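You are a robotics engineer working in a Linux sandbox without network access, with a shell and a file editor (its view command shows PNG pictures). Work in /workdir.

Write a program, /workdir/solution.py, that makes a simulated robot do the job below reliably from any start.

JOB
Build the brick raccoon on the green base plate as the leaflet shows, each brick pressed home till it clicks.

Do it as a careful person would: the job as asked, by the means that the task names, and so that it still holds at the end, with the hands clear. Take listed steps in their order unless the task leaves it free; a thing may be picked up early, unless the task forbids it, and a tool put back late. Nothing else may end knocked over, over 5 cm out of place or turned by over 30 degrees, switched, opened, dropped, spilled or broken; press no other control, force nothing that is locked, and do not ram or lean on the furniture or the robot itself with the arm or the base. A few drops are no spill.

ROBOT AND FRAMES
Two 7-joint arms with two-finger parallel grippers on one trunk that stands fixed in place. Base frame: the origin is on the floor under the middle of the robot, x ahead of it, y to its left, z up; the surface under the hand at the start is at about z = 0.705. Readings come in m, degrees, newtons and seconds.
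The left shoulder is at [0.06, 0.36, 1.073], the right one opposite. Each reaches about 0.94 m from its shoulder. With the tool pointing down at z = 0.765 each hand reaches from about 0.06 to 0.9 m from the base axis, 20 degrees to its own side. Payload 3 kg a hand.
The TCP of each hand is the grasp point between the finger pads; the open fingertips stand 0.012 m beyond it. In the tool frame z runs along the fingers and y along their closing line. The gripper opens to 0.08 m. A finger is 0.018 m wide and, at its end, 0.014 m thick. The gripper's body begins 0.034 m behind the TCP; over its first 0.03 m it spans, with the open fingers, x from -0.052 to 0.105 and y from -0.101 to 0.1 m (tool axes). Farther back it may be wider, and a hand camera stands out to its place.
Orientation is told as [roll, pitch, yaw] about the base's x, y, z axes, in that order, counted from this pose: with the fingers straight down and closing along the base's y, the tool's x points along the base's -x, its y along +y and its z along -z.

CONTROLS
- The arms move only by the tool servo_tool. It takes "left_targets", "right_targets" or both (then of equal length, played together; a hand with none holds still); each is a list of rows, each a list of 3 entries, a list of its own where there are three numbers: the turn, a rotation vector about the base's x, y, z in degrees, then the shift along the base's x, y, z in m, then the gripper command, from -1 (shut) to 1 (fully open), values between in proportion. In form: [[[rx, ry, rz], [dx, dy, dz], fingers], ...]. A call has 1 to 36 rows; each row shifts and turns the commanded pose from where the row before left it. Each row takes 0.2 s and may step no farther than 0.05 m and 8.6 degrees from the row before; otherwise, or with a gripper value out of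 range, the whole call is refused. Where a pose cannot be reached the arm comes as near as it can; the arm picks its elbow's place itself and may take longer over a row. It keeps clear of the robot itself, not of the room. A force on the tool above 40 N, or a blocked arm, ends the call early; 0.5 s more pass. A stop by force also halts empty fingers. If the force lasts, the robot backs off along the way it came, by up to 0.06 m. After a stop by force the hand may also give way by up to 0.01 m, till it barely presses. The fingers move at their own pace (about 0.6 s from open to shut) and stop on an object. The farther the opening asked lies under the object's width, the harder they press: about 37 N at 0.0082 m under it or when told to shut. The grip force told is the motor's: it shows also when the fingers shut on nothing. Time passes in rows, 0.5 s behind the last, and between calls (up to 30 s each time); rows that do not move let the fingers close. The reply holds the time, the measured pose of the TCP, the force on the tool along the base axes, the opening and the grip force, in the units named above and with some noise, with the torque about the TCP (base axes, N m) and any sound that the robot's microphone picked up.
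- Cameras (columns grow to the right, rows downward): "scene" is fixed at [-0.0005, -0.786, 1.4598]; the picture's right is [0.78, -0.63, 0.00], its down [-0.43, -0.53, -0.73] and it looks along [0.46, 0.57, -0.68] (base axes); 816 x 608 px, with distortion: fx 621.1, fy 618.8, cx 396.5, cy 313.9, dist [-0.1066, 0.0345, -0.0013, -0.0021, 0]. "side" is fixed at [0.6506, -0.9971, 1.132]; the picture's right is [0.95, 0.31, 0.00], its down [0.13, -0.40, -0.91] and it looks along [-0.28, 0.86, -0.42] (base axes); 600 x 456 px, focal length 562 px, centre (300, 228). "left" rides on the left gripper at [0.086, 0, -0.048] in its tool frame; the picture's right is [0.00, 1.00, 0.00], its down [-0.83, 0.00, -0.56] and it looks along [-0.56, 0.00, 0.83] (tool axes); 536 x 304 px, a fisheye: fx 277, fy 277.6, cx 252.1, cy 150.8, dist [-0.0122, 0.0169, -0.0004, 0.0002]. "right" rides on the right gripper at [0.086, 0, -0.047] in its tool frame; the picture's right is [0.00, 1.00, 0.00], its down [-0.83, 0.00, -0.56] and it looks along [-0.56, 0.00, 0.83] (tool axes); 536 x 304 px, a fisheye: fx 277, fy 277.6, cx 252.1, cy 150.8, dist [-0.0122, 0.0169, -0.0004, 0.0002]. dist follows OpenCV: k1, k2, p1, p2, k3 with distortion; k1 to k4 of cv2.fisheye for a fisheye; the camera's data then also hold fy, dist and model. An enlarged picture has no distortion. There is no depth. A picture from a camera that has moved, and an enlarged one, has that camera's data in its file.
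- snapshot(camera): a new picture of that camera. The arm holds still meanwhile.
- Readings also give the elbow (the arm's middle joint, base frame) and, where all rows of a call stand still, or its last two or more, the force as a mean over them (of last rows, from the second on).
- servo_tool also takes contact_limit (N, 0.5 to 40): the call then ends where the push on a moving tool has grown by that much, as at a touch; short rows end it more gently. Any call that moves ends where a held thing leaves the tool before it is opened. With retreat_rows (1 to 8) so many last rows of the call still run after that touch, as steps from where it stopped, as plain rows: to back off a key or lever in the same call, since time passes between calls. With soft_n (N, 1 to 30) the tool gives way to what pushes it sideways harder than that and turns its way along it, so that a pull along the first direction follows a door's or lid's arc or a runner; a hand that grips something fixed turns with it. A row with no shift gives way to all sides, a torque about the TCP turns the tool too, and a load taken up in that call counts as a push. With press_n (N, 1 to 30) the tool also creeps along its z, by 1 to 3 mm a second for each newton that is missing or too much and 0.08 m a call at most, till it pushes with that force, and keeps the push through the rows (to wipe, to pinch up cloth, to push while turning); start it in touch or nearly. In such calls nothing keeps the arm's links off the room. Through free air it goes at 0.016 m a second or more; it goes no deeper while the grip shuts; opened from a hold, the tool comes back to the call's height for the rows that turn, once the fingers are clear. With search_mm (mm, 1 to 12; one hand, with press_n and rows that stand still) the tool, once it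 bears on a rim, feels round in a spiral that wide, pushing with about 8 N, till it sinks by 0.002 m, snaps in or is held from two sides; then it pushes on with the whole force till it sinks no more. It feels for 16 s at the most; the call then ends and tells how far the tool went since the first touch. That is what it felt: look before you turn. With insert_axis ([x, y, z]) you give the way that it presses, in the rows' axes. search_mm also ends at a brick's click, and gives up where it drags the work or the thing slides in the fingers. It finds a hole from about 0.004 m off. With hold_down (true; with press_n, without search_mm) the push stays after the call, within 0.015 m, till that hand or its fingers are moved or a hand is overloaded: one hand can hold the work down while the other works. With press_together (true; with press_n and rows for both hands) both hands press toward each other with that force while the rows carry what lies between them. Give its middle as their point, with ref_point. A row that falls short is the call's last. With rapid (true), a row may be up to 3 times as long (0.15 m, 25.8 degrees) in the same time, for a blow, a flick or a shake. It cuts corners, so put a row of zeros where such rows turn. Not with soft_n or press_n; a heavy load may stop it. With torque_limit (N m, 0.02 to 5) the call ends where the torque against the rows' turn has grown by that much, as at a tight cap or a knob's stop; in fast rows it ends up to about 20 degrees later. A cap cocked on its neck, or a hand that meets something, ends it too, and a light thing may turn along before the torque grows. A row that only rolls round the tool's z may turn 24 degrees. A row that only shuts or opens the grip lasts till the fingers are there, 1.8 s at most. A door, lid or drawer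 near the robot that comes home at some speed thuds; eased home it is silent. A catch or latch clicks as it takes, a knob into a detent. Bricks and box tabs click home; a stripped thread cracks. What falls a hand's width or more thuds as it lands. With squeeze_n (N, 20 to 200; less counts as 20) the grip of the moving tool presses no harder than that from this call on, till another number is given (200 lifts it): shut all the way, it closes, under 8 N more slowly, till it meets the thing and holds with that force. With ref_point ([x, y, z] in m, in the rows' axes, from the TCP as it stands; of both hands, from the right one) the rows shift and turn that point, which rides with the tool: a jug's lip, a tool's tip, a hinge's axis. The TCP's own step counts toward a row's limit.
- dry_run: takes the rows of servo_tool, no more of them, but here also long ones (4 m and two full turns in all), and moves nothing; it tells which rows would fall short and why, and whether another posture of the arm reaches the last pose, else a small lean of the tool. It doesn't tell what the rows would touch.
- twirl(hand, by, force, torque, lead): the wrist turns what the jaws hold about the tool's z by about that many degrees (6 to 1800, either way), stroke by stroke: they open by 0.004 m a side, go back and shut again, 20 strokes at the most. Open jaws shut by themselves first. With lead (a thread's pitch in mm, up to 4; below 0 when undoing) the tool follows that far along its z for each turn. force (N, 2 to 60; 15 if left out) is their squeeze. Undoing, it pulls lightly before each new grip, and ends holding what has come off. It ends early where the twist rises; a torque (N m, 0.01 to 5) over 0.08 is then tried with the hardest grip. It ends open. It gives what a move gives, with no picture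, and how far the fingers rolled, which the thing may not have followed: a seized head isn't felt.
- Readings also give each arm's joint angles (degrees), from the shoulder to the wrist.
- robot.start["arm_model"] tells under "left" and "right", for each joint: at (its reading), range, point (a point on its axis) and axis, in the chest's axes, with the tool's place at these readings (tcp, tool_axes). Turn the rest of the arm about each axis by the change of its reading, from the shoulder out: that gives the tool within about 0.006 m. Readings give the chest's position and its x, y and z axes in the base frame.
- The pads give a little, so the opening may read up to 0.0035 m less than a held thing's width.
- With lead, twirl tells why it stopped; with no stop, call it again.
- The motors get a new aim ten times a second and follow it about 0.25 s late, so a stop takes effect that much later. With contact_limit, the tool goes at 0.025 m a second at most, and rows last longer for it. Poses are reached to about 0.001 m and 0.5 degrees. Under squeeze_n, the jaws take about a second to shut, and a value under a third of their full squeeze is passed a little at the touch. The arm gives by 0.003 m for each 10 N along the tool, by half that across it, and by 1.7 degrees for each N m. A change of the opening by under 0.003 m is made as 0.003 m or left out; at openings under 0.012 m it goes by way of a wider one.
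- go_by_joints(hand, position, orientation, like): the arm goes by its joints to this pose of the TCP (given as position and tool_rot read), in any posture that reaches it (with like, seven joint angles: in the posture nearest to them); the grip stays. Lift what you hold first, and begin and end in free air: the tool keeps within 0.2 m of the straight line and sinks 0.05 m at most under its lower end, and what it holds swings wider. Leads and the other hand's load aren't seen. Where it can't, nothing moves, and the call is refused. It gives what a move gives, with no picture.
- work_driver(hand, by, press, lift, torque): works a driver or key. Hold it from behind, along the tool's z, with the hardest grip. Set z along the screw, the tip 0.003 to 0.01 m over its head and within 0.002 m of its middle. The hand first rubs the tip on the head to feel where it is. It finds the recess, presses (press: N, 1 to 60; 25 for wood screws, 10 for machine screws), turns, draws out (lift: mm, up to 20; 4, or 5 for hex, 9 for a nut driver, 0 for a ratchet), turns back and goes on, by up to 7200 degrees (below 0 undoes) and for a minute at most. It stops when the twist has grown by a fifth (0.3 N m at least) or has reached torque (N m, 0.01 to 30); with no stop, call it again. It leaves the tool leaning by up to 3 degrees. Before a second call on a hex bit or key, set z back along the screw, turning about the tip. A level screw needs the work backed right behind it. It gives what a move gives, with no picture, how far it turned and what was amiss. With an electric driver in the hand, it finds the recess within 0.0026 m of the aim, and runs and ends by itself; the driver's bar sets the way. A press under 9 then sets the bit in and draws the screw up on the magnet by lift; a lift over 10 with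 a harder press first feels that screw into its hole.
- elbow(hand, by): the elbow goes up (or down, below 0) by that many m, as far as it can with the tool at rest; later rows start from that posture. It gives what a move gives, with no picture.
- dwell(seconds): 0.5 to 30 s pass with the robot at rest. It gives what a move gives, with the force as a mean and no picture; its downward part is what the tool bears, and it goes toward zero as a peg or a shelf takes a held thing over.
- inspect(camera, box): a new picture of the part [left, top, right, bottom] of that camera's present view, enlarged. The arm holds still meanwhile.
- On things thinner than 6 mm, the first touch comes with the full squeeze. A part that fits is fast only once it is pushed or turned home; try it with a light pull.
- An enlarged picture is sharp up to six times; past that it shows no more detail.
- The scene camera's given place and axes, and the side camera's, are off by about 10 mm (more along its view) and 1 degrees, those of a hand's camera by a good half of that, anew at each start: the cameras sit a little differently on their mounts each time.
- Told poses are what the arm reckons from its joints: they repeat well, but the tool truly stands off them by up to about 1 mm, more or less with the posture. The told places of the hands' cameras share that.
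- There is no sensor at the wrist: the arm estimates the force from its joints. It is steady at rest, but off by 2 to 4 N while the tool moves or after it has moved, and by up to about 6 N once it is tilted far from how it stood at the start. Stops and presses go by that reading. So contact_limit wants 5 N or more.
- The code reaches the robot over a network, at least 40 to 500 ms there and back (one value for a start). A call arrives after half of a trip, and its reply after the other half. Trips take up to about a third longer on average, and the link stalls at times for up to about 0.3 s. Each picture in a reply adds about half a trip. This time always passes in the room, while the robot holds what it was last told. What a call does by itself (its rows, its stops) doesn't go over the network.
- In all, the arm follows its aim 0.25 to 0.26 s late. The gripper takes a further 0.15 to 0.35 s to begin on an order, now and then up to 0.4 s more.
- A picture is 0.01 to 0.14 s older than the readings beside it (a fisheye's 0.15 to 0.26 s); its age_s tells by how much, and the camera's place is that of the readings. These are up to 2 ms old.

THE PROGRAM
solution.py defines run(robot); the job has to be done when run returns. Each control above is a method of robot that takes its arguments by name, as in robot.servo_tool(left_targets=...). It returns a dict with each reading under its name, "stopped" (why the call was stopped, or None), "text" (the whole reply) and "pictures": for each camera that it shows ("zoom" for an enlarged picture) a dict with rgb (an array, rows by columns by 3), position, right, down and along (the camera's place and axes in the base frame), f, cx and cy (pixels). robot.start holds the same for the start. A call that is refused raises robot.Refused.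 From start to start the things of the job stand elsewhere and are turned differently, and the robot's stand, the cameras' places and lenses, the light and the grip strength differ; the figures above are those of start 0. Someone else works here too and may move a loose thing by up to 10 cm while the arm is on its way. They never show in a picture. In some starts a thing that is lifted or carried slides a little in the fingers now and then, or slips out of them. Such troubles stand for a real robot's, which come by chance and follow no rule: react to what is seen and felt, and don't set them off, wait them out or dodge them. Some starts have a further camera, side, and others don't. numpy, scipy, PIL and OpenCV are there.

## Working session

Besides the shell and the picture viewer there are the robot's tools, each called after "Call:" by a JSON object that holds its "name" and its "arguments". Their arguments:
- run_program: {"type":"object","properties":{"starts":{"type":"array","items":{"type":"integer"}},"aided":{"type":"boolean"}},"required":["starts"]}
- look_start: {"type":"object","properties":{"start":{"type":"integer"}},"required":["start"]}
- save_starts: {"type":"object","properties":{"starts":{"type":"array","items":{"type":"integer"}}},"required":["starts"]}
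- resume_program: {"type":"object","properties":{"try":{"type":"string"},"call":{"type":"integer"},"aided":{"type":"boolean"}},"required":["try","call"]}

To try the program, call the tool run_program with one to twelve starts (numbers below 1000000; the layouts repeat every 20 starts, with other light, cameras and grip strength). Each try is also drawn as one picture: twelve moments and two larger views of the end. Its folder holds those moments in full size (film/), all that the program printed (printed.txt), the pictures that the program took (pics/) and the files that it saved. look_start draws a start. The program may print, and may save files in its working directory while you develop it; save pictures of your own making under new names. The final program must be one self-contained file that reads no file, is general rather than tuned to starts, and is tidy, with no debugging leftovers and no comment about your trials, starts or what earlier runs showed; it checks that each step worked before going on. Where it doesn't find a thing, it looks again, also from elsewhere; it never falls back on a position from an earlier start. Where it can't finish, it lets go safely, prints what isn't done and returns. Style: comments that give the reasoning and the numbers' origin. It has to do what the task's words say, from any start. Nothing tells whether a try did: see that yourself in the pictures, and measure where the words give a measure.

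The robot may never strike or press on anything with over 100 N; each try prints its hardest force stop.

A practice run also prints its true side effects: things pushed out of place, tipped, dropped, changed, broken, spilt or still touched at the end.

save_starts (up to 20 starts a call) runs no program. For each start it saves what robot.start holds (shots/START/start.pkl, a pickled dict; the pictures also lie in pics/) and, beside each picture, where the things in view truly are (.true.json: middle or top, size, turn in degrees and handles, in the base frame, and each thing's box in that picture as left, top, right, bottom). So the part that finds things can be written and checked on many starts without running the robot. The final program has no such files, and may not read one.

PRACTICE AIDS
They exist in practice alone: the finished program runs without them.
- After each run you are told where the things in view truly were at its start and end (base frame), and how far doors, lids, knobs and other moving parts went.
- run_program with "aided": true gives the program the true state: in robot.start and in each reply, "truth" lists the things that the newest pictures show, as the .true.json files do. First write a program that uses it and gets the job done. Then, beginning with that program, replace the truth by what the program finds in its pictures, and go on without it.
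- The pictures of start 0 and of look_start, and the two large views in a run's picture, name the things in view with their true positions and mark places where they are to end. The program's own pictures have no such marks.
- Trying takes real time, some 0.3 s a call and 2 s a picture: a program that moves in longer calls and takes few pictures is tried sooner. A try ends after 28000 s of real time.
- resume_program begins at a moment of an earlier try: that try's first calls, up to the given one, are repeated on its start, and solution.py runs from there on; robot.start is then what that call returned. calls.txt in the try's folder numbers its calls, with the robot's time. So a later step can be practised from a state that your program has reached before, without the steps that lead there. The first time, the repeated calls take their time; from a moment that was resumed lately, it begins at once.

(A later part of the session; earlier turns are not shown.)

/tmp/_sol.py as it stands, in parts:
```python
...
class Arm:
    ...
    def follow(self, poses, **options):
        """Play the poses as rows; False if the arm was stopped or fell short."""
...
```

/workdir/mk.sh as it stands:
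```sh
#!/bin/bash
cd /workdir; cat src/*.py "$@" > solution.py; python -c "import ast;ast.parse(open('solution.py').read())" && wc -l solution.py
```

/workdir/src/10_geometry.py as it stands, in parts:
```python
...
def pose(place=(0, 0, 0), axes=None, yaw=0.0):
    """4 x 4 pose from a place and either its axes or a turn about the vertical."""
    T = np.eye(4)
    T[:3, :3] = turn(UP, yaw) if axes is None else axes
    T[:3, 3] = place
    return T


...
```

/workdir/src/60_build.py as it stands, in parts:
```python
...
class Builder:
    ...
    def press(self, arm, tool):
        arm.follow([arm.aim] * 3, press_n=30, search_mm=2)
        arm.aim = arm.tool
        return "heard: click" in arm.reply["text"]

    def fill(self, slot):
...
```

```bash
cd /workdir && cat src/40_arm.py src/50_plan.py
```

```text
FINGERS_DOWN = np.diag([-1.0, 1.0, -1.0])
WIDEST = 0.08
SHUT = 0.0


def tool_pose(place, yaw=0.0, pitch=0.0, roll=0.0):
    """A pose of the TCP; the angles count from fingers down, as in the readings."""
    return pose(place, Rotation.from_euler("xyz", [roll, pitch, yaw], degrees=True).as_matrix() @ FINGERS_DOWN)


def heading_of(tool):
    """Yaw of a tool pose, taken from its closing line, which stays level when the hand pitches."""
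    return float(np.degrees(np.arctan2(-tool[0, 1], tool[1, 1])))


class Arm:
    """One arm with its gripper and camera. The rows of servo_tool build on the commanded pose, kept in `aim`."""

    def __init__(self, robot, side):
        self.robot, self.side, self.reply = robot, side, robot.start
        self.sign = 1 if side == "left" else -1
        self.lens = robot.start["pictures"][side]
        self.correction = np.eye(4)
        self.opening = WIDEST
        self.aim = self.tool
        joints = robot.start["arm_model"][side]
        points = np.array(joints["point"])
        self.shoulder = np.array(robot.start["chest position"]) + points[0]
        self.stretch = norm(points[3] - points[1]) + norm(points[4] - points[3])
        to_wrist = points[4] - joints["tcp"]
        self.wrist_behind = -float(to_wrist @ joints["tool_axes"][2])
        self.wrist_aside = float(np.sqrt(to_wrist @ to_wrist - self.wrist_behind ** 2))

    @property
    def tool(self):
        roll, pitch, yaw = self.reply[self.side + "_tool_rot"]
        return tool_pose(self.reply[self.side + "_position"], yaw, pitch, roll)

    @property
    def width(self):
        return self.reply[self.side + "_grip_width"]

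    @property
    def force(self):
        return np.array(self.reply[self.side + "_ft_force"])

    def slack(self, tool):
        """By how much the wrist stays within the stretched arm's length at this pose."""
        apart = tool[:3, 3] - self.wrist_behind * tool[:3, 2] - self.shoulder
        along = apart @ tool[:3, 2]
        return self.stretch - np.hypot(along, norm(apart - along * tool[:3, 2]) - self.wrist_aside)

    def bearing(self, place):
        return float(np.degrees(np.arctan2(*(place - self.shoulder)[1::-1])))

    def twist(self, tool):
        """The last joint's angle at this pose, counted from the middle of its range (-209 to 119 degrees)."""
        return wrap(heading_of(tool) - self.bearing(tool[:3, 3]) + 45 * self.sign)

    def reaches(self, tool):
        """The last joint has 164 degrees each way, of which 20 are left for the elbow's swing."""
        return self.slack(tool) > 12 * MM and abs(self.twist(tool)) < 144

    def drawn_in(self, tool):
        """The pose, moved toward the shoulder as far as it takes to be reached at ease."""
        inward = unit((self.shoulder - tool[:3, 3]) * [1, 1, 0])
        for _ in range(60):
            if self.slack(tool) > 25 * MM:
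                break
            tool = pose(inward * 0.01) @ tool
        return tool

    def between(self, start, end, pace):
        """Poses along a straight way, turning the way round that keeps the last joint within its range."""
        yaw = heading_of(start)
        sweep = self.twist(end) - self.twist(start) + wrap(self.bearing(end[:3, 3]) - self.bearing(start[:3, 3]))
        lean = turn_vector(turn(UP, -yaw - sweep) @ end[:3, :3] @ start[:3, :3].T @ turn(UP, yaw))
        shift = end[:3, 3] - start[:3, 3]
        count = int(max(1, np.ceil(norm(shift) / pace), np.ceil((abs(sweep) + norm(lean)) / 8.0)))
        return [pose(start[:3, 3] + share * shift,
                     turn(UP, yaw + share * sweep) @ turn(lean, share) @ turn(UP, -yaw) @ start[:3, :3])
                for share in np.arange(1, count + 1) / count]

    def follow(self, poses, **options):
        """Play the poses as rows; False if the arm was stopped or fell short."""
        for first in range(0, len(poses), 36):
            rows = []
            for T in poses[first:first + 36]:
                rows.append([turn_vector(T[:3, :3] @ self.aim[:3, :3].T).round(5).tolist(),
                             (T[:3, 3] - self.aim[:3, 3]).round(7).tolist(), 2 * self.opening / WIDEST - 1])
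                self.aim = T
            self.reply = self.robot.servo_tool(**{self.side + "_targets": rows}, **options)
            # Out of reach, the arm stays short of its aim and the next rows build on where it is.
            short = not options and norm(self.tool[:3, 3] - self.aim[:3, 3]) > 6 * MM
            if self.reply["stopped"] or "commanded pose is now" in self.reply["text"] or short:
                self.aim = self.tool
                return False
        return True

    def go(self, *targets, opening=None, pace=0.04, rest=0, **options):
        """Straight ways through the targets, at `pace` m a row, with `rest` still rows to settle."""
        self.opening = self.opening if opening is None else opening
        poses = [self.aim]
        for target in targets:
            poses += self.between(poses[-1], target, pace)
        return self.follow(poses[1:] + poses[-1:] * rest, **options)

    def home_in(self, target, tolerance=0.2 * MM, tries=3, **options):
        """Move by what the measured pose still lacks; the arm trails its command by up to 2 mm but follows small steps well."""
        for _ in range(tries):
            shift, R = target[:3, 3] - self.tool[:3, 3], target[:3, :3] @ self.tool[:3, :3].T
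            if norm(shift) < tolerance and norm(turn_vector(R)) < tolerance / MM:
                break
            if not self.go(pose(self.aim[:3, 3] + shift, R @ self.aim[:3, :3]), rest=2, **options):
                return False
        return True

    def fingers(self):
        """The fingers as they stand now, as solids that hide things from the camera."""
        half = self.width / 2
        spans = [(-0.01, 0.0095, half - 0.5 * MM, half + 0.016), (-0.04, -0.008, half + 0.004, half + 0.028)]
        return [(block((-0.011, min(sign * a, sign * b), low), (0.011, max(sign * a, sign * b), high)), self.tool)
                for low, high, a, b in spans for sign in (1, -1)]

    def look(self, point, radius):
        """An enlarged picture with the point in its middle and `radius` round it."""
        sight = carry(inverse(self.tool @ CAMERA_MOUNT @ self.correction), point)
        depth = max(sight[2], 0.02)
        reply = self.robot.inspect(camera=self.side, box=zoom_box(self.lens, sight[:2] / depth, radius / depth))
        return View(reply["pictures"]["zoom"], self.correction)


def zoom_box(lens, middle, half):
    """The fisheye box whose enlargement is the square round `middle` (both as tangents of the view angle).

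    The enlargement is the smallest undistorted square about the box, so a flat box sets it by its width.
    """
    rows, columns = lens["rgb"].shape[:2]
    matrix = np.array([[lens["f"], 0, lens["cx"]], [0, lens["fy"], lens["cy"]], [0, 0, 1]])

    def misses(box):
        grid = np.array([[(x, box[2] + y) for x in np.linspace(box[0], box[1], 5) for y in (-8, 8)]])
        flat = cv2.fisheye.undistortPoints(grid, matrix, np.asarray(lens["dist"], float))[0]
        low, high = flat.min(0), flat.max(0)
        return [low[0] - middle[0] + half, high[0] - middle[0] - half, (low[1] + high[1]) / 2 - middle[1]]

    left, right, row = least_squares(misses, [columns * 0.4, columns * 0.6, rows / 2], diff_step=1e-3,
                                     bounds=([0, 40, 8], [columns - 40, columns, rows - 8])).x
    return [int(min(left, right - 30)), int(row - 8), int(np.ceil(right)), int(row + 8)]


TIP = 12 * MM           # the fingertips stand so far beyond the TCP
HOVER = 30 * MM         # a brick this far over its seat clears the studs of its neighbours by 6 mm
RELEASE = 7 * MM        # the fingers open by this much to let go


@functools.lru_cache(None)
def hand_points(opening):
    """Points on the hand's underside, in the tool frame. The sizes are from pictures of one hand taken by the other."""
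    half = opening / 2
    patches = [(-0.0095, 0.0095, sign * half, sign * (half + 0.0155), TIP, 0.005) for sign in (1, -1)]        # pads
    patches += [(-0.011, 0.011, sign * half, sign * (half + 0.027), -0.012, 0.011) for sign in (1, -1)]      # knuckles
    patches += [(-0.03, 0.03, -0.102, 0.102, -0.034, 0.02),         # housing
                (-0.052, 0.105, -0.022, 0.022, -0.036, 0.022),      # camera, and the plug on the other side
                (-0.055, 0.055, -0.06, 0.06, -0.1, 0.03)]           # wrist
    return np.array([(x, y, z) for x0, x1, y0, y1, z, step in patches
                     for x in np.linspace(x0, x1, int(np.ceil(abs(x1 - x0) / step)) + 1)
                     for y in np.linspace(y0, y1, int(np.ceil(abs(y1 - y0) / step)) + 1)])


class Grip:
    """A way to hold an upright brick. `pose` is the TCP's in the brick's frame; only a `firm` grip presses."""

    def __init__(self, shape, quarter, tips, offset):
        self.pose = pose(yaw=90 * quarter) @ tool_pose((offset, 0, tips + TIP))
        self.width = round(2 * (SHAPES[shape].high[1 - quarter % 2] + BEVEL), 4)
        self.firm = offset == 0 and 7 * MM < tips < 11 * MM
        self.cost = abs(tips - 7.5 * MM) / (3 * MM) + abs(offset) / (8 * MM)


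def grips_of(shape):
    """Fingertips 7.5 mm over a brick's underside pass the studs it is pressed onto. At 10.8 mm they pass the rim
    beside a brick in a tray, at 15.8 mm beside one on the table. A slope's low lip takes them at 2.5 mm."""
    grips = []
    for quarter in range(4):
        along, across = SHAPES[shape].high[[quarter % 2, 1 - quarter % 2]]
        lipped = shape == "slope" and quarter % 2
        offsets = np.arange(-int(along / (6 * MM)), int(along / (6 * MM)) + 1) * 5 * MM
        for tips, offset in itertools.product([2.5 * MM] if lipped else [7.5 * MM, 10.8 * MM, 15.8 * MM], offsets):
            grip = Grip(shape, quarter, tips, offset)
            on_roof = shape == "slope" and not lipped and grip.pose[0, 3] > (12 * MM - tips) * 1.3 + 5 * MM
            if across < 0.03 and not on_roof:
                grips.append(grip)
    return sorted(grips, key=lambda grip: grip.cost)


GRIPS = {shape: grips_of(shape) for shape in QUARTERS}


class Move:
    """An arm takes a brick by a grip and brings it to `goal`: its slot, or (slot None) a free spot."""

    def __init__(self, arm, brick, grip, opening, cost, goal=None, slot=None):
        self.arm, self.brick, self.grip, self.opening = arm, brick, grip, opening
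        self.cost, self.goal, self.slot = cost, goal, slot

    def to(self, goal, cost, slot=None):
        return Move(self.arm, self.brick, self.grip, self.opening, self.cost + cost, goal, slot)


def cheapest(moves):
    return min(moves, key=lambda move: move.cost, default=None)


class Planner:
    """Chooses the brick, the arm and the grip. Costs count about one for each millimetre of room that is lacking."""

    def __init__(self, scene, arms):
        self.scene, self.arms = scene, arms

    def strain(self, arm, tool, points):
        """What speaks against this pose: a stretched arm, a wound-up wrist, the leaflet or toys near the hand."""
        near = clearance(points, self.scene.clutter)
        return (max(0.0, 0.04 - arm.slack(tool)) / 0.01 + max(0.0, abs(arm.twist(tool)) - 110) / 20
                + 3 * max(0.0, -arm.sign * tool[1, 3]) + max(0.0, 0.01 - near) / (1.5 * MM))

    def holds(self, brick, boxes, firm_only=False):
        """The moves that get hold of a brick among the boxes, easiest grips first."""
        boxes = boxes[level_gaps(brick.middle[None], boxes)[0] < 0.17]
        upright = pose(brick.pose[:3, 3], yaw=yaw_of(brick.pose))
        for grip in GRIPS[brick.shape]:
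            tool = upright @ grip.pose
            arms = [arm for arm in self.arms if arm.reaches(tool)]
            if not arms or firm_only and not grip.firm:
                continue
            # The fingers open as far as leaves equal room inside and outside of them.
            room, opening = max((min(gap, clearance(carry(tool, hand_points(grip.width + 2 * gap)), boxes)), grip.width + 2 * gap)
                                for gap in (2 * MM, 3 * MM, 4.5 * MM))
            if room > 1.3 * MM:
                for arm in arms:
                    strain = self.strain(arm, tool, carry(tool, hand_points(opening)))
                    yield Move(arm, brick, grip, opening, grip.cost + max(0.0, 3.3 - room / MM) * 2 + strain)

    def landing(self, move, goal, boxes):
        """The cost of letting go of the move's brick at this pose, or None if the hand can't get there."""
        tool = goal @ move.grip.pose
        if not move.arm.reaches(tool):
            return None
        points = carry(tool, hand_points(move.grip.width + RELEASE))
        return self.strain(move.arm, tool, points) if clearance(points, boxes) > 1.5 * MM else None

    def others(self, *bricks):
        return [other for other in self.scene.loose if other not in bricks]

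    def seatings(self, move, slot, boxes):
        """The ways in which a held brick goes into the slot."""
        for quarter in range(0, 4, QUARTERS[slot.shape]):
            goal = self.scene.plate @ slot.pose @ pose(yaw=90 * quarter)
            cost = self.landing(move, goal, boxes)
            if cost is not None:
                yield move.to(goal, cost, slot)

    def direct(self, brick, slot, boxes):
        return cheapest(seating for move in self.holds(brick, boxes, True) for seating in self.seatings(move, slot, boxes))

    def spots(self, brick, near, boxes):
        """Free places for the brick, nearest first. All lie between the trays' outer corners, so on the table."""
        scene = self.scene
        corners = [carry(T, lattice(1, 1, step=1) * np.append(TRAY_HALF, 0)) for T in scene.trays]
        corners = np.vstack(corners + [[other.middle for other in scene.loose + [brick]], [scene.plate[:3, 3]]])
        outline = cv2.convexHull(corners[:, :2].astype(np.float32))
        grid = level_grid(scene.plate[:3, 3], (0.3, 0.6), 0.015, scene.table).reshape(-1, 3)
        grid = grid[level_gaps(grid, np.vstack([boxes, scene.clutter])).min(1) > norm(brick.solid.high[:2]) + 12 * MM]
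        grid = [spot for spot in grid if cv2.pointPolygonTest(outline, (spot[0], spot[1]), True) > 0.02]
        return sorted((np.append(spot[:2], scene.floor_at(spot)) for spot in grid), key=lambda spot: norm(spot - near))

    def shift(self, brick, serves, moves=None):
        """A move that sets the brick down where `serves(brick there, boxes)` holds."""
        boxes = self.scene.boxes(self.others(brick))
        moves = sorted(self.holds(brick, boxes) if moves is None else moves, key=lambda move: move.cost)
        moves = [move for arm in self.arms for move in [m for m in moves if m.arm is arm][:4]]
        spots = self.spots(brick, 0.5 * (brick.middle + self.scene.plate[:3, 3]), boxes) if moves else []
        best, tried = None, []
        for spot in spots:
            if any(norm(spot - other) < 0.04 for other in tried):
                continue
            tried.append(spot)
            for yaw in (0, 45, -45, 90, -90, 135, -135, 180):
                there = Brick(brick.shape, pose(spot, yaw=yaw_of(brick.pose) + yaw), 1, 0, 0)
                costs = [self.landing(move, there.pose, boxes) for move in moves]
                move = cheapest(m.to(there.pose, c + abs(yaw) / 180 + len(tried) / 4) for m, c in zip(moves, costs) if c is not None)
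                if move and (best is None or move.cost < best.cost):
                    after = serves(there, boxes)
                    if after and (best is None or move.cost + after.cost < best.cost):
                        best = move.to(move.goal, after.cost)
            if best and best.cost < min(move.cost for move in moves) + len(tried) / 4 + 1.5:
                break
        return best

    def stays_handy(self, brick, boxes):
        """A hold that the brick will still offer beside the finished raccoon."""
        finished = np.vstack([boxes, self.scene.boxes([], RACCOON)])
        return cheapest(self.holds(brick, finished, True))

    def free_up(self, bricks, serves):
        """A move that sets one of the bricks down where it serves, or else takes a neighbour out of its way."""
        move = cheapest(filter(None, (self.shift(brick, serves) for brick in bricks)))
        pairs = [(brick, other) for brick in bricks for other in self.others(brick) if norm(other.middle - brick.middle) < 0.11]
        pairs.sort(key=lambda pair: (not any(self.holds(pair[0], self.scene.boxes(self.others(*pair)))),
                                     norm(pair[0].middle - pair[1].middle)))
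        for _, other in pairs:
            move = move or self.shift(other, self.stays_handy)
        return move

    def next_move(self, slot):
        """The next move toward filling the slot, or None."""
        scene = self.scene
        bricks = [brick for brick in scene.loose if (brick.colour, brick.shape) == (slot.colour, slot.shape)]
        directs = [move for move in (self.direct(brick, slot, scene.boxes(self.others(brick))) for brick in bricks) if move]
        # Once the building has grown by this brick, the hand may not get down beside it any more.
        now, grown = scene.boxes([]), scene.boxes([], scene.built + [slot])
        for brick in scene.loose:
            if norm(brick.middle - scene.plate[:3, 3]) < 0.2 and any(self.holds(brick, now)) and not any(self.holds(brick, grown)):
                move = cheapest(move for move in directs if move.brick is brick) or self.free_up([brick], self.stays_handy)
                if move:
                    return move
        # Bricks near the plate go first for the same reason.
        move = min(directs, key=lambda move: move.cost + 10 * min(norm(move.brick.middle - scene.plate[:3, 3]), 0.25), default=None)
        if move and move.cost < 12:
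            return move
        detour = self.free_up(bricks, lambda there, boxes: self.direct(there, slot, boxes))
        return detour if detour and (move is None or detour.cost + 6 < move.cost) else move

    def face(self):
        """The plate looks the same turned half round; build the way round that is easier on the arms."""
        def effort(plate):
            tools = [[plate @ slot.pose @ pose(yaw=-yaw_of(slot.pose) + half) @ GRIPS["2x2"][0].pose for half in (0, 180)]
                     for slot in RACCOON]
            return sum(min(self.strain(arm, tool, carry(tool, hand_points(0.04))) + 10 * (not arm.reaches(tool)) for tool in pair)
                       for pair in tools for arm in self.arms)
        self.scene.plate = min((self.scene.plate, self.scene.plate @ pose(yaw=180)), key=effort)

    def route(self, arm, goal, load):
        """Poses of a way to the goal that keeps as low as the things on the table allow.

        load: points of what the hand holds, in the tool frame. The hand turns on the way, or before it sets out,
        or short of the goal, whichever keeps it lowest.
        """
        scene, start = self.scene, arm.aim
        points = np.vstack([hand_points(round(max(arm.width, arm.opening), 3)), load])
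        boxes = scene.boxes()
        short = pose(unit((arm.shoulder - goal[:3, 3]) * [1, 1, 0]) * 0.07) @ goal
        ways = []
        for stops in ([goal], [pose(start[:3, 3], goal[:3, :3]), goal], [short, goal]):
            way = [start]
            for stop in stops:
                way += arm.between(way[-1], stop, 0.035)
            heights = []
            for T in way:
                hand = carry(T, points)
                lacking = [scene.table + 0.035 - hand[:, 2].min(), 0.0]
                for group, beside, over in ((boxes, 0.02, 5 * MM), (scene.clutter, 0.0, 0.0)):
                    lacking.append(np.where(level_gaps(hand, group) < beside, group[:, 5] + over - hand[:, 2:], 0).max(initial=0))
                heights.append(T[2, 3] + max(lacking))
            count = np.arange(len(way))
            heights = (np.array(heights) - 0.03 * (np.abs(count - count[:, None]) - 1).clip(0)).max(1)
            ways.append((heights.max() + 0.002 * len(way), [pose(np.append(T[:2, 3], z), T[:3, :3]) for T, z in zip(way, heights)]))
        way = min(ways, key=lambda item: item[0])[1]
        return arm.between(start, way[0], 0.035) + way[1:] + arm.between(way[-1], goal, 0.035)
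```

```bash
cd /workdir && cat src/60_build.py dev/dbg.py
```

```text
class Stuck(Exception):
    """The job can't go on."""


def held_pose(view, arm, shape, expected, blockers):
    """Fit of the brick in the fingers. It can have slid along the pads and turned about the closing line only."""
    model, axes = MODELS[shape], arm.tool[:3, :3]
    starts = [spun(expected, a, axes[:, 1], arm.tool[:3, 3]) for a in (0, -4, 4, -8, 8, -13, 13, -19, 19, -26, 26)]
    found = EdgeMaps(view, arm.tool[:3, 3], 0.45 * MM).best(model, starts, lattice(12 * MM, 0, 10 * MM, MM) @ axes.T, 3, blockers)
    fits = [fit_model(model, start, [view], [3 * MM, 0.7 * MM, 3 * MM, 0.4, 3, 0.5], axes, blockers=blockers)
            for start in [expected] + [T for _, T in found]]
    # On a long brick, a fit one stud off is nearly as good; the grip as it was last seen has the benefit of the doubt.
    return max(fits, key=lambda fit: fit.quality - 5 * norm(fit.pose[:3, 3] - expected[:3, 3]))


class Builder:
    """Does the job: looks the table over, then fetches and presses brick after brick."""

    def __init__(self, robot):
        self.robot = robot
        self.arms = [Arm(robot, "left"), Arm(robot, "right")]
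        self.active = None
        self.scene = self.planner = None
        self.held = None        # the brick in the active hand, with its pose in the tool frame
        self.fresh = []         # the bricks seen from close by since anything was last touched

    # Moving about

    def park(self, arm):
        rest = tool_pose((0.42, arm.sign * 0.5, 1.05))
        if self.planner:
            arm.follow(self.planner.route(arm, rest, np.zeros((0, 3))))
        else:
            arm.go(rest)

    def use(self, arm):
        """Only one arm is over the work at a time."""
        if self.active not in (None, arm):
            self.park(self.active)
        self.active = arm

    def travel(self, arm, goal, opening=None, rest=1):
        self.use(arm)
        arm.opening = arm.opening if opening is None else opening
        load = carry(self.held.pose, self.held.solid.hull) if self.held else np.zeros((0, 3))
        return arm.follow(self.planner.route(arm, goal, load) + [goal] * rest)

    def rise(self, arm, by):
        return arm.go(pose(by * UP) @ arm.aim, pace=0.025)

    # Looking

    def overlook(self, arm, point, radius=0.23):
        """A view from 0.36 m above. With the hand pitched by 20 degrees, the camera looks nearly straight down."""
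        goal = arm.drawn_in(tool_pose((point[0] + 0.02, point[1], self.scene.table + 0.305), 0, 20))
        self.travel(arm, goal, None if self.held else WIDEST, rest=2)
        return Colours(arm.look(np.append(point[:2], self.scene.table), radius))

    def find_plate(self):
        """A first place for the plate, from the left hand sweeping the middle of the table."""
        arm, table = self.arms[0], 0.705
        self.active = arm
        for x, y in ((0.62, 0.0), (0.55, 0.0), (0.62, 0.2), (0.6, -0.15), (0.42, 0.0)):
            arm.go(arm.drawn_in(tool_pose((x - 0.12, y + 0.1, 1.03), 0, 5)), rest=2)
            fit = find_bare_plate(arm.look(np.array([x, y, table]), 0.27), table)
            if fit:
                return pose(np.append(fit.pose[:2, 3], table), yaw=yaw_of(fit.pose))
        raise Stuck("the green plate was not found")

    def calibrate(self, arm):
        """Find how the arm's camera sits on its hand, from four slanted views of the bare plate."""
        for _ in range(3):
            plate, views, plates = self.scene.plate[:3, 3], [], []
            for yaw, pitch, roll in ((0, 0, 20), (-45, 12, 0), (0, 0, -20), (45, -12, 0)):
                tool = tool_pose((0, 0, 0), arm.bearing(plate) / 2 + yaw, pitch, roll)
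                camera = tool @ CAMERA_MOUNT
                self.travel(arm, arm.drawn_in(pose(plate - 0.23 * camera[:3, 2] - camera[:3, 3]) @ tool), rest=2)
                view = arm.look(plate, 0.115)
                fit = find_bare_plate(view, self.scene.table)
                if fit:
                    views.append(view)
                    plates.append(fit.pose)
            if len(views) == 4:
                correction, found, miss = solve_mount(views, plates)
                if miss < 0.6 * MM:
                    arm.correction, self.scene.plate = correction, found
                    return found[2, 3]
            # The views disagree: the plate may have been moved meanwhile.
            fit = find_bare_plate(self.overlook(arm, plate).view, self.scene.table)
            if fit:
                self.scene.plate = pose(np.append(fit.pose[:2, 3], self.scene.table), yaw=yaw_of(fit.pose))
        raise Stuck(f"the {arm.side} camera could not be calibrated on the plate")

    def survey(self):
        """Calibrate the cameras and find the plate, the trays, the bricks and what else stands on the table."""
        self.park(self.arms[1])
        scene = self.scene = Scene(self.find_plate())
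        self.planner = Planner(scene, self.arms)
        levels, above, behind = [], [], []
        for arm in self.arms:
            levels.append(self.calibrate(arm))
            plate = scene.plate[:3, 3]
            for y in (0.09, 0.3, 0.51):
                above.append((self.overlook(arm, plate + [-0.09, arm.sign * y, 0]), arm.fingers()))
            self.travel(arm, arm.drawn_in(tool_pose((plate[0] + 0.02, plate[1] + arm.sign * 0.25, 1.05))), rest=2)
            behind.append((Colours(arm.look(plate + [0.15, arm.sign * 0.25, 0], 0.33)), arm.fingers()))
        scene.table = scene.plate[2, 3] = np.mean(levels)
        scene.trays = find_trays([colours for colours, _ in above], plate - [0.05, 0, 0], scene.table)
        for colours, fingers in above:
            scene.notice(colours, fingers, lambda points: scene.work_area(points, 0.045))
        known = scene.parts() + [(brick.solid, brick.pose) for brick in scene.loose]
        scene.set_clutter(find_clutter([(colours, known + fingers) for colours, fingers in above + behind],
                                       plate * [1, 0, 1], scene.table))
        self.planner.face()
        if scene.missing():
            self.search()

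    def arm_for(self, point):
        """The arm that is at work if it can look down on the point, or else the one on that side."""
        over = tool_pose((point[0], point[1], self.scene.table + 0.2))
        if self.active and self.active.slack(over) > 0.02 and self.active.sign * point[1] > -0.2:
            return self.active
        return self.arms[int(point[1] < 0)]

    def search(self, around=None):
        """Look for the missing bricks: first around a point, then all over the table."""
        scene = self.scene
        rows = [np.mean([T[0, 3] for T in scene.trays] or [scene.plate[0, 3]]) + x for x in (-0.06, 0.06)]
        points = [np.array([x, y, scene.table]) for x in rows for y in (0.0, 0.28, 0.55, -0.28, -0.55)]
        if around is not None:
            points = [around] + sorted(points, key=lambda point: norm(point - around))
        for point in points:
            arm = self.arm_for(point)
            colours = self.overlook(arm, point, 0.2)
            if norm((point - scene.plate[:3, 3])[:2]) < 0.15:
                scene.track(colours, arm.fingers()) or scene.track(colours, arm.fingers(), wide=True)
            scene.notice(colours, arm.fingers(), lambda points: scene.work_area(points, 0.07))
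            if not scene.missing():
                return

    def examine(self, move):
        """Look at the move's brick and its neighbours from 0.1 m above, with the hand turned as it will grip."""
        arm, brick, scene = move.arm, move.brick, self.scene
        over = pose(0.09 * UP) @ brick.pose @ move.grip.pose
        points = carry(over, hand_points(WIDEST))
        while clearance(points, scene.boxes()) < 0.01:
            over, points = pose(0.01 * UP) @ over, points + 0.01 * UP
        self.travel(arm, over, move.opening, rest=2)
        colours = Colours(arm.look(brick.middle, brick.solid.high[0] + 0.065))
        seen, _ = scene.notice(colours, arm.fingers(), lambda points: np.linalg.norm(points - brick.middle, axis=-1) < 0.075)
        self.fresh += seen
        if not any(other.overlaps(brick) for other in seen):
            if brick in scene.loose:
                scene.loose.remove(brick)
            self.search(brick.middle)

    def find_building(self, arm):
        """Find the plate again after it was moved."""
        plate = self.scene.plate[:3, 3]
        for shift in ((-0.03, 0, 0), (-0.08, 0.08, 0), (0.03, -0.08, 0)):
            colours = self.overlook(arm, plate + shift, 0.2)
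            if self.scene.track(colours, self.in_the_way(arm), wide=True):
                return
        raise Stuck("the plate was not found again")

    def in_the_way(self, arm):
        return arm.fingers() + ([(self.held.solid, arm.tool @ self.held.pose)] if self.held else [])

    # Handling

    def holding(self, move):
        """The pads give, so the opening reads up to 3.5 mm less than the brick's width."""
        return -4 * MM < move.arm.width - move.grip.width < 1.5 * MM

    def pick(self, move):
        arm, brick = move.arm, move.brick
        tool = pose(brick.pose[:3, 3], yaw=yaw_of(brick.pose)) @ move.grip.pose
        above = pose((brick.pose[2, 3] + 0.033 + TIP - tool[2, 3]) * UP) @ tool
        self.travel(arm, above, move.opening, rest=2)
        self.fresh = []
        if not (arm.home_in(above, 0.5 * MM, 2) and arm.home_in(tool, 0.5 * MM, 1, contact_limit=9)):
            self.rise(arm, 0.04)
            return False
        arm.go(arm.aim, opening=SHUT, rest=1)
        if not self.holding(move):
            arm.go(arm.aim, opening=move.opening, rest=1)
            self.rise(arm, 0.04)
            return False
        self.scene.loose.remove(brick)
        brick.pose = inverse(move.grip.pose)
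        self.held = brick
        return True

    def let_go(self, move):
        arm = move.arm
        arm.go(arm.aim, opening=move.grip.width + RELEASE, rest=1)
        self.held = None

    def lost(self, move):
        """The brick has slipped out; it will lie somewhere below."""
        self.held = None
        move.arm.opening = WIDEST
        self.search(move.arm.tool[:3, 3])

    def sight(self, arm):
        """A view that takes in the held brick and what is under it: all from 12 to 66 degrees off the tool's axis."""
        return Colours(arm.look(carry(arm.tool, (0.01, 0, 0.045)), 0.06))

    def measure_grip(self, arm, view):
        """Update the held brick's pose in the fingers; False if it can't be made out."""
        fit = held_pose(view, arm, self.held.shape, arm.tool @ self.held.pose, arm.fingers())
        if fit.quality > 0.5:
            self.held.pose = inverse(arm.tool) @ fit.pose
        return fit.quality > 0.5

    def set_down(self, move):
        arm, brick = move.arm, self.held
        self.travel(arm, pose(0.035 * UP) @ move.goal @ move.grip.pose, rest=2)
        if not self.holding(move):
            return self.lost(move)
        self.measure_grip(arm, self.sight(arm).view)
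        tool = move.goal @ inverse(brick.pose)
        arm.home_in(pose(0.4 * MM * UP) @ tool, 0.5 * MM, 2, contact_limit=8)
        self.let_go(move)
        self.rise(arm, 0.03)
        brick.pose, brick.quality = move.goal, 0.0
        self.scene.loose.append(brick)

    def place(self, move):
        """Bring the held brick to its slot and press it home."""
        arm, slot, scene = move.arm, move.slot, self.scene
        seat = inverse(scene.plate) @ move.goal
        for attempt in range(5):
            self.travel(arm, pose(HOVER * UP) @ scene.plate @ seat @ inverse(self.held.pose), rest=2)
            if not self.holding(move):
                return self.lost(move)
            colours = self.sight(arm)
            if not self.measure_grip(arm, colours.view):
                continue
            fit = scene.track(colours, self.in_the_way(arm))
            if not fit:
                self.find_building(arm)
                continue
            tool = fit.pose @ seat @ inverse(self.held.pose)
            if norm(tool[:3, 3] + HOVER * UP - arm.tool[:3, 3]) < 4 * MM:
                break
        else:
            raise Stuck(f"could not line up for {slot}")
        beside = [other for other in scene.built if other.step == slot.step and abs(other.pose[0, 3] - slot.pose[0, 3]) < 2.5 * PITCH]
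        if beside:
            away = np.sign(slot.pose[0, 3] - beside[0].pose[0, 3]) * 0.8 * MM * scene.plate[:3, 0]
            arm.home_in(pose(away + (HEIGHT + 3 * MM) * UP) @ tool, tries=2)
            arm.home_in(pose(away + (HEIGHT - 4 * MM) * UP) @ tool, tries=1, contact_limit=8)
        arm.home_in(pose(6.5 * MM * UP) @ tool, contact_limit=8)
        clicked = self.press(arm, tool)
        self.let_go(move)
        self.rise(arm, 0.03)
        if not clicked:
            raise Stuck(f"no click for {slot}")
        scene.add(slot)
        scene.track(self.sight(arm), arm.fingers())
        return True

    def press(self, arm, tool):
        arm.follow([arm.aim] * 3, press_n=30, search_mm=2)
        arm.aim = arm.tool
        return "heard: click" in arm.reply["text"]

    def fill(self, slot):
        for _ in range(20):
            move = self.planner.next_move(slot)
            if move is None:
                raise Stuck(f"no brick within reach for {slot}")
            if move.brick not in self.fresh:
                self.examine(move)
            elif self.pick(move):
                if not move.slot:
                    self.set_down(move)
                elif self.place(move):
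                    return
        raise Stuck(f"too many tries for {slot}")


def run(robot):
    builder = Builder(robot)
    try:
        builder.survey()
        for slot in RACCOON:
            builder.fill(slot)
    except Stuck as reason:
        print("Not done:", reason)
    builder.park(builder.active)


# ---- development only
import pickle,time,traceback
np.set_printoptions(precision=4,suppress=True,linewidth=200)
_LOG=open('log.txt','w'); _N=[0,0.0]; _REC=[]
def log(*a):
    print('[%d %.0fs]'%tuple(_N),*a,file=_LOG,flush=True)
def _p(T): return '(%.4f %.4f %.4f y%.1f)'%(*T[:3,3],yaw_of(T))
def _extra(r): return ' | '.join(l for l in r['text'].split('\n') if not l.startswith(('left_','right_','chest','time','left joints','right joints','picture','truth')) and l.strip())[:420]
class Spy:
    def __init__(s,robot): s.r=robot; s.start=robot.start; s.Refused=robot.Refused
    def __getattr__(s,name):
        def call(**k):
            r=getattr(s.r,name)(**k); _N[0]+=1; _N[1]=r.get('time',0)
            if name=='servo_tool':
                side='left' if 'left_targets' in k else 'right'; o={a:b for a,b in k.items() if 'targets' not in a}; e=_extra(r)
                if e or 'press_n' in o: log('  servo',side,len(k[side+'_targets']),o,'pos',r[side+'_position'],'F',r[side+'_ft_force'],'w',r[side+'_grip_width'],e)
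            return r
        return call
def _wrap(cls,name,after):
    f=getattr(cls,name) if cls else globals()[name]
    def g(*a,**k):
        t=time.process_time(); r=f(*a,**k); after(r,time.process_time()-t,*a,**k); return r
    if cls: setattr(cls,name,g)
    else: globals()[name]=g
def _rel(T): return '%s mm rot %s'%((T[:3,3]*1000).round(2),turn_vector(T[:3,:3]).round(2))
_wrap(Builder,'calibrate',lambda r,t,s,arm: log('cal',arm.side,_rel(arm.correction),_p(s.scene.plate)))
_wrap(Builder,'survey',lambda r,t,s: log('survey',len(s.scene.loose),'missing',s.scene.missing(),'trays',[_p(T) for T in s.scene.trays],'plate',_p(s.scene.plate),'cpu %.0f'%t))
_wrap(Planner,'next_move',lambda m,t,s,slot: log('PLAN',slot,'->',m and (m.arm.side,m.brick.colour,m.brick.shape,_p(m.brick.pose),'grip',(m.grip.pose[:3,3]*1000).round(1).tolist(),'open %.0f'%(m.opening*1000),'cost %.1f'%m.cost,'slot' if m.slot else 'SHIFT '+_p(m.goal)),'cpu %.1f'%t))
_wrap(Scene,'notice',lambda r,t,s,*a: log('  notice',[(b.colour,b.shape,round(b.quality,2),round(b.shades[0],2))+(() if b.upright else ('TIPPED',)) for b in r[0]],'patches',len(r[1]),'missing',s.missing(),'cpu %.1f'%t))
_wrap(Scene,'track',lambda f,t,s,*a,**k: log('  track',k,f and ('q %.2f'%f.quality,_p(f.pose),'tilt',turn_vector(f.pose[:3,:3]@turn(UP,-yaw_of(f.pose)))[:2].round(2).tolist(),'last %.2f'%f.of(f.part==len(s.built))),'cpu %.1f'%t))
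_wrap(None,'held_pose',lambda f,t,view,arm,shape,exp,bl: log('  held q %.2f'%f.quality,_rel(inverse(arm.tool)@f.pose@inverse(exp)@arm.tool),'cpu %.1f'%t))
_wrap(Builder,'pick',lambda r,t,s,m: log('  pick',r,'w',m.arm.width))
_wrap(Builder,'press',lambda r,t,s,arm,tool,*a,**k: log('  press',r,'end-seat (tool axes)',_rel(inverse(tool)@arm.tool)))
_wrap(Builder,'lost',lambda r,t,s,*a: log('LOST handled'))
_run=run
def run(robot):
    try: _run(Spy(robot))
    except Exception:
        log(traceback.format_exc()); print(traceback.format_exc()[-600:])
```

```bash
cd /workdir && ls runs | tail -20 && cat solution.py | head -50 && ls runs/013_start2 && tail -30 runs/013_start2/log.txt && cat dev/dv.py dev/mont.py
```

```text
010_start4
010_start5
010_start6
010_start7
010_start8
010_start9
011_start0
011_start10
011_start11
011_start12
011_start13
011_start14
011_start15
011_start16
011_start17
011_start18
011_start19
012_start3
013_start2
014_start2
def show(n,r):
    print(n,r['time'],r['right_position'],r['right_tool_rot'],'F',r['right_ft_force'],'T',r['right_wrist_torque'],r['right_grip_width'],[l[:150] for l in r['text'].split('\n') if not l.startswith(('left','right_','right joints','chest','time'))])
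def run(robot):
    show('start',robot.start)
    still=[[0,0,0],[0,0,0],-1]
    for f in (10,15,20,20,25,25,30,30):
        r=robot.servo_tool(right_targets=[still]*3,press_n=f); show(f,r)
        if r['stopped']: break
calls.txt
film
film.png
log.txt
pics
printed.txt
solution.py
[11 0s] cal left [1.73 4.39 7.59] mm rot [0.44 0.09 0.05] (0.5813 -0.0229 0.7048 y80.2)
[28 0s] cal right [ -0.31  -3.53 -18.89] mm rot [-0.02  0.64  0.12] (0.5811 -0.0226 0.7049 y80.1)
[36 0s]   notice [('white', '2x2', 0.89, 1.23), ('black', '2x3', 0.85, 0.36), ('white', '2x6', 0.84, 1.21), ('grey', '2x2', 0.83, 0.83), ('grey', '2x2', 0.8, 0.71), ('grey', '2x2', 0.75, 0.75)] patches 1 missing 14 cpu 4.4
[36 0s]   notice [('white', '2x2', 0.89, 1.22), ('white', '2x6', 0.86, 1.2), ('black', 'slope', 0.83, 0.22), ('black', 'slope', 0.78, 0.28), ('grey', '2x2', 0.74, 0.71), ('grey', 'slope', 0.67, 0.7)] patches 3 missing 10 cpu 6.0
[36 0s]   notice [('black', '2x2', 0.88, 0.25), ('grey', '2x6', 0.82, 0.7), ('black', 'slope', 0.78, 0.26), ('grey', 'slope', 0.7, 0.68)] patches 3 missing 8 cpu 7.4
[36 0s]   notice [('black', '2x3', 0.89, 0.26), ('black', '2x3', 0.87, 0.26), ('black', '2x2', 0.85, 0.29), ('grey', '2x6', 0.84, 0.72), ('grey', '2x2', 0.81, 0.73), ('grey', '2x2', 0.8, 0.75), ('grey', '2x2', 0.75, 0.66)] patches 3 missing 4 cpu 7.2
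[36 0s]   notice [('white', '2x2', 0.93, 1.19), ('black', '2x3', 0.92, 0.25), ('black', '2x2', 0.83, 0.24), ('black', '2x2', 0.82, 0.25), ('grey', '2x2', 0.82, 0.69), ('grey', '2x6', 0.81, 0.71), ('grey', 'slope', 0.8, 0.78), ('black', 'slope', 0.8, 0.25)] patches 0 missing 0 cpu 5.5
[36 0s]   notice [('grey', 'slope', 0.93, 0.77), ('black', '2x2', 0.86, 0.21)] patches 4 missing 0 cpu 5.7
[36 0s] survey 20 missing 0 trays ['(0.5446 0.2894 0.7049 y0.0)', '(0.5401 -0.2911 0.7049 y0.0)'] plate (0.5811 -0.0226 0.7049 y-99.9) cpu 47
[36 0s] PLAN step 2: black 2x3 at stud -3 -> ('right', 'black', '2x3', '(0.4745 -0.0886 0.7048 y175.6)', 'grip', [0.0, 0.0, 19.5], 'open 41', 'cost 0.1', 'slot') cpu 0.1
[38 0s]   notice [('black', '2x3', 0.88, 0.27)] patches 1 missing 0 cpu 1.9
[38 0s] PLAN step 2: black 2x3 at stud -3 -> ('right', 'black', '2x3', '(0.4746 -0.0889 0.7045 y175.7)', 'grip', [0.0, 0.0, 19.5], 'open 41', 'cost 0.1', 'slot') cpu 0.1
[43 113s]   pick True w 0.0308
[45 0s]   held q 0.82 [-0.72  0.34  0.25] mm rot [ 0.1   0.33 -0.05] cpu 0.2
[45 0s]   track {} ('q 0.90', '(0.5814 -0.0225 0.7051 y-99.9)', 'tilt', [-0.1, -0.01], 'last 0.90') cpu 0.2
[49 142s]   servo right 3 {'press_n': 30, 'search_mm': 2} pos [0.583, 0.0243, 0.7327] F [1.0, 2.2, 8.9] w 0.0308 the right tool went since the first touch: [0.0011, -0.0026, -0.0013]
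[49 142s]   press False end-seat (tool axes) [-2.23 -1.3  -1.49] mm rot [ 0.01 -0.34  1.12]
import sys,glob,pickle,json,time
sys.path.insert(0,'/workdir/dev')
def load(upto=99):
    src=''.join(open(f).read() for f in sorted(glob.glob('/workdir/src/*.py')) if int(f.split('/')[-1][:2])<=upto)
    open('/tmp/_sol.py','w').write(src)
    return compile(src,'/tmp/_sol.py','exec')
exec(load())
from mont import mont
np.set_printoptions(precision=4,suppress=True,linewidth=160)
def canvas(view,scale=1,gain=1.4):
    im=(255*(view.rgb[...,::-1].clip(0,255)/255)**(1/gain)).astype(np.uint8).copy()
    return cv2.resize(im,None,fx=scale,fy=scale,interpolation=cv2.INTER_CUBIC) if scale!=1 else im
def draw(im,view,model,T,col=(0,0,255),blockers=(),scale=1):
    k=model.seen(T,view,blockers); px=view.project(carry(T,model.points[k]))
    for p in px: cv2.circle(im,tuple(int(v) for v in np.round(((p+.5)*scale-.5)*16)),int(12*scale**.5),col,-1,cv2.LINE_AA,4)
    return im
def loadpic(path):
    p=json.load(open(path.replace('.png','.json'))); p['rgb']=cv2.imread(path)[...,::-1].copy(); return p
import cv2,numpy as np,sys
def mont(ims,out,cols=4,size=None,gain=1.0):
    ims=[cv2.imread(i) if isinstance(i,str) else i for i in ims]
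    if size is None: size=(max(i.shape[1] for i in ims),max(i.shape[0] for i in ims))
    o=[]
    for i in ims:
        s=min(size[0]/i.shape[1],size[1]/i.shape[0])
        j=cv2.resize(i,(int(i.shape[1]*s),int(i.shape[0]*s)),interpolation=cv2.INTER_AREA if s<1 else cv2.INTER_LINEAR)
        k=np.zeros((size[1],size[0],3),np.uint8); k[:j.shape[0],:j.shape[1]]=j; o.append(k)
    while len(o)%cols: o.append(o[0]*0)
    im=np.vstack([np.hstack(o[i:i+cols]) for i in range(0,len(o),cols)])
    if gain!=1: im=(255*(im/255.)**(1/gain)).astype(np.uint8)
    cv2.imwrite(out,im)
if __name__=='__main__':
    mont(sys.argv[4:],sys.argv[1],int(sys.argv[2]),None,float(sys.argv[3]))
```

View /workdir/start0/pics/000_scene.png

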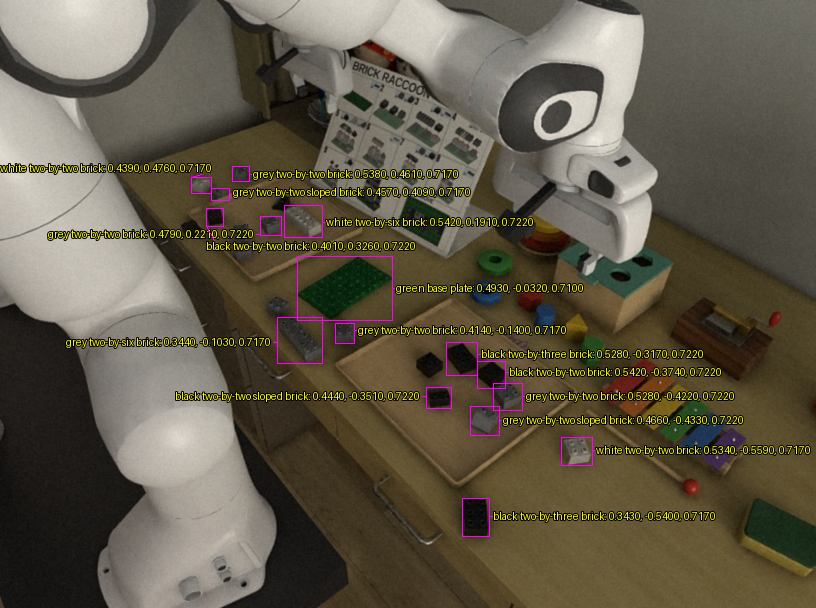

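```bash
cd /workdir && python - <<'E'
s=open('src/60_build.py').read()
old=s[s.index("    def press(self, arm, tool):"):s.index("    def fill(self, slot):")]
new='''    def press(self, arm, tool):
        for force in (10, 15, 20, 25, 30, 30):
            arm.follow([arm.aim] * 3, press_n=force)
            arm.aim = arm.tool
            if "heard: click" in arm.reply["text"]:
                return True
        for _ in range(8):
            ok = arm.follow([pose(-0.7 * MM * UP) @ arm.aim] * 3)
            if "heard: click" in arm.reply["text"]:
                return True
            if not ok:
                break
        return False

'''
s=s.replace(old,new)
open('src/60_build.py','w').write(s)
s=open('dev/dbg.py').read()
s=s.replace("_N[1]=r.get('time',0)","_N[1]=r.get('time',_N[1])").replace("if e or 'press_n' in o:","if e or 'press_n' in o or r[side+'_ft_force'][2]>9:")
open('dev/dbg.py','w').write(s)
E
./mk.sh dev/dbg.py
```

```text
1556 solution.py
```

Call:
{"name": "run_program", "arguments": {"starts": [2,5], "aided": true}}

```text
start 2: the program ran to its end; ended at 316 s after 162 calls; force stops 0; side effects: none; picture: runs/015_start2/film.png
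truly, at the start (base frame, m): green base plate middle [0.581, -0.023, 0.71], turned -100.0 degrees; black two-by-three brick middle [0.582, -0.302, 0.722], turned -177.0 degrees; black two-by-three brick middle [0.475, -0.088, 0.717], turned 176.0 degrees; grey two-by-two brick middle [0.529, 0.271, 0.722], turned 87.0 degrees; grey two-by-six brick middle [0.461, -0.214, 0.722], turned 89.0 degrees; black two-by-two brick middle [0.433, 0.484, 0.717], turned 154.0 degrees; grey two-by-two brick middle [0.413, 0.069, 0.717], turned 54.0 degrees; white two-by-two brick middle [0.455, -0.314, 0.722], turned 27.0 degrees; grey two-by-two brick middle [0.605, -0.192, 0.722], turned 39.0 degrees; grey two-by-two brick middle [0.388, -0.037, 0.717], turned 89.0 degrees; grey two-by-two sloped brick middle [0.579, 0.409, 0.722], turned -22.0 degrees; white two-by-two brick middle [0.527, 0.21, 0.722], turned 89.0 degrees; grey two-by-two sloped brick middle [0.476, -0.478, 0.717], turned -108.0 degrees; black two-by-two sloped brick middle [0.523, -0.309, 0.722], turned 94.0 degrees; white two-by-six brick middle [0.592, 0.241, 0.722], turned -89.0 degrees; black two-by-two brick middle [0.576, -0.42, 0.722], turned 0.0 degrees
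truly, at the end (base frame, m): green base plate middle [0.592, -0.018, 0.71], turned -100.0 degrees; black two-by-three brick middle [0.581, -0.033, 0.723], turned 170.0 degrees; black two-by-three brick middle [0.593, 0.03, 0.723], turned -10.0 degrees; grey two-by-two brick middle [0.529, 0.271, 0.722], turned 87.0 degrees; grey two-by-six brick middle [0.595, -0.002, 0.742], turned 80.0 degrees; black two-by-two brick middle [0.433, 0.484, 0.717], turned 154.0 degrees; grey two-by-two brick middle [0.413, 0.069, 0.717], turned 54.0 degrees; white two-by-two brick middle [0.455, -0.314, 0.722], turned 27.0 degrees; grey two-by-two brick middle [0.605, -0.192, 0.722], turned 39.0 degrees; grey two-by-two brick middle [0.388, -0.037, 0.717], turned 89.0 degrees; grey two-by-two sloped brick middle [0.579, 0.409, 0.722], turned -22.0 degrees; white two-by-two brick middle [0.595, -0.002, 0.765], turned -10.0 degrees; grey two-by-two sloped brick middle [0.476, -0.478, 0.717], turned -108.0 degrees; black two-by-two sloped brick middle [0.523, -0.309, 0.722], turned 94.0 degrees; white two-by-six brick middle [0.592, 0.241, 0.722], turned -89.0 degrees; black two-by-two brick middle [0.576, -0.42, 0.722], turned 0.0 degrees
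Not done: no click for step 4: white 2x2 at stud -1

start 5: the program ran to its end; ended at 490 s after 224 calls; force stops 0; side effects: coon is still touched; picture: runs/015_start5/film.png
truly, at the start (base frame, m): green base plate middle [0.543, -0.053, 0.71], turned -156.0 degrees; black two-by-three brick middle [0.54, -0.303, 0.722], turned -91.0 degrees; black two-by-three brick middle [0.414, -0.369, 0.722], turned 91.0 degrees; grey two-by-two brick middle [0.479, 0.221, 0.722], turned 87.0 degrees; grey two-by-six brick middle [0.375, -0.011, 0.717], turned 120.0 degrees; black two-by-two brick middle [0.454, 0.471, 0.717], turned -123.0 degrees; grey two-by-two brick middle [0.393, 0.443, 0.717], turned -52.0 degrees; white two-by-two brick middle [0.433, -0.553, 0.717], turned 10.0 degrees; grey two-by-two brick middle [0.472, -0.231, 0.722], turned -87.0 degrees; grey two-by-two brick middle [0.397, -0.141, 0.717], turned 149.0 degrees; grey two-by-two sloped brick middle [0.47, 0.343, 0.722], turned 135.0 degrees; white two-by-two brick middle [0.558, 0.273, 0.722], turned -103.0 degrees; grey two-by-two sloped brick middle [0.536, -0.461, 0.722], turned 48.0 degrees; black two-by-two sloped brick middle [0.473, -0.359, 0.722], turned 94.0 degrees; white two-by-six brick middle [0.542, 0.191, 0.722], turned -89.0 degrees; black two-by-two brick middle [0.502, -0.167, 0.717], turned 50.0 degrees
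truly, at the end (base frame, m): green base plate middle [0.551, -0.047, 0.71], turned -156.0 degrees; black two-by-three brick middle [0.592, -0.02, 0.723], turned -66.0 degrees; black two-by-three brick middle [0.533, -0.047, 0.723], turned 114.0 degrees; grey two-by-two brick middle [0.493, -0.074, 0.762], turned 24.0 degrees; grey two-by-six brick middle [0.566, -0.041, 0.742], turned 24.0 degrees; black two-by-two brick middle [0.454, 0.471, 0.717], turned -123.0 degrees; grey two-by-two brick middle [0.393, 0.443, 0.717], turned -52.0 degrees; white two-by-two brick middle [0.566, -0.041, 0.762], turned 24.0 degrees; grey two-by-two brick middle [0.595, -0.028, 0.762], turned -156.0 degrees; grey two-by-two brick middle [0.493, -0.074, 0.723], turned 24.0 degrees; grey two-by-two sloped brick middle [0.47, 0.343, 0.722], turned 135.0 degrees; white two-by-two brick middle [0.418, 0.501, 1.037], turned 0.0 degrees; grey two-by-two sloped brick middle [0.536, -0.461, 0.722], turned 48.0 degrees; black two-by-two sloped brick middle [0.473, -0.359, 0.722], turned 94.0 degrees; white two-by-six brick middle [0.542, 0.191, 0.722], turned -89.0 degrees; black two-by-two brick middle [0.502, -0.167, 0.717], turned 50.0 degrees
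Not done: could not line up for step 5: white 2x2 at stud -1
```

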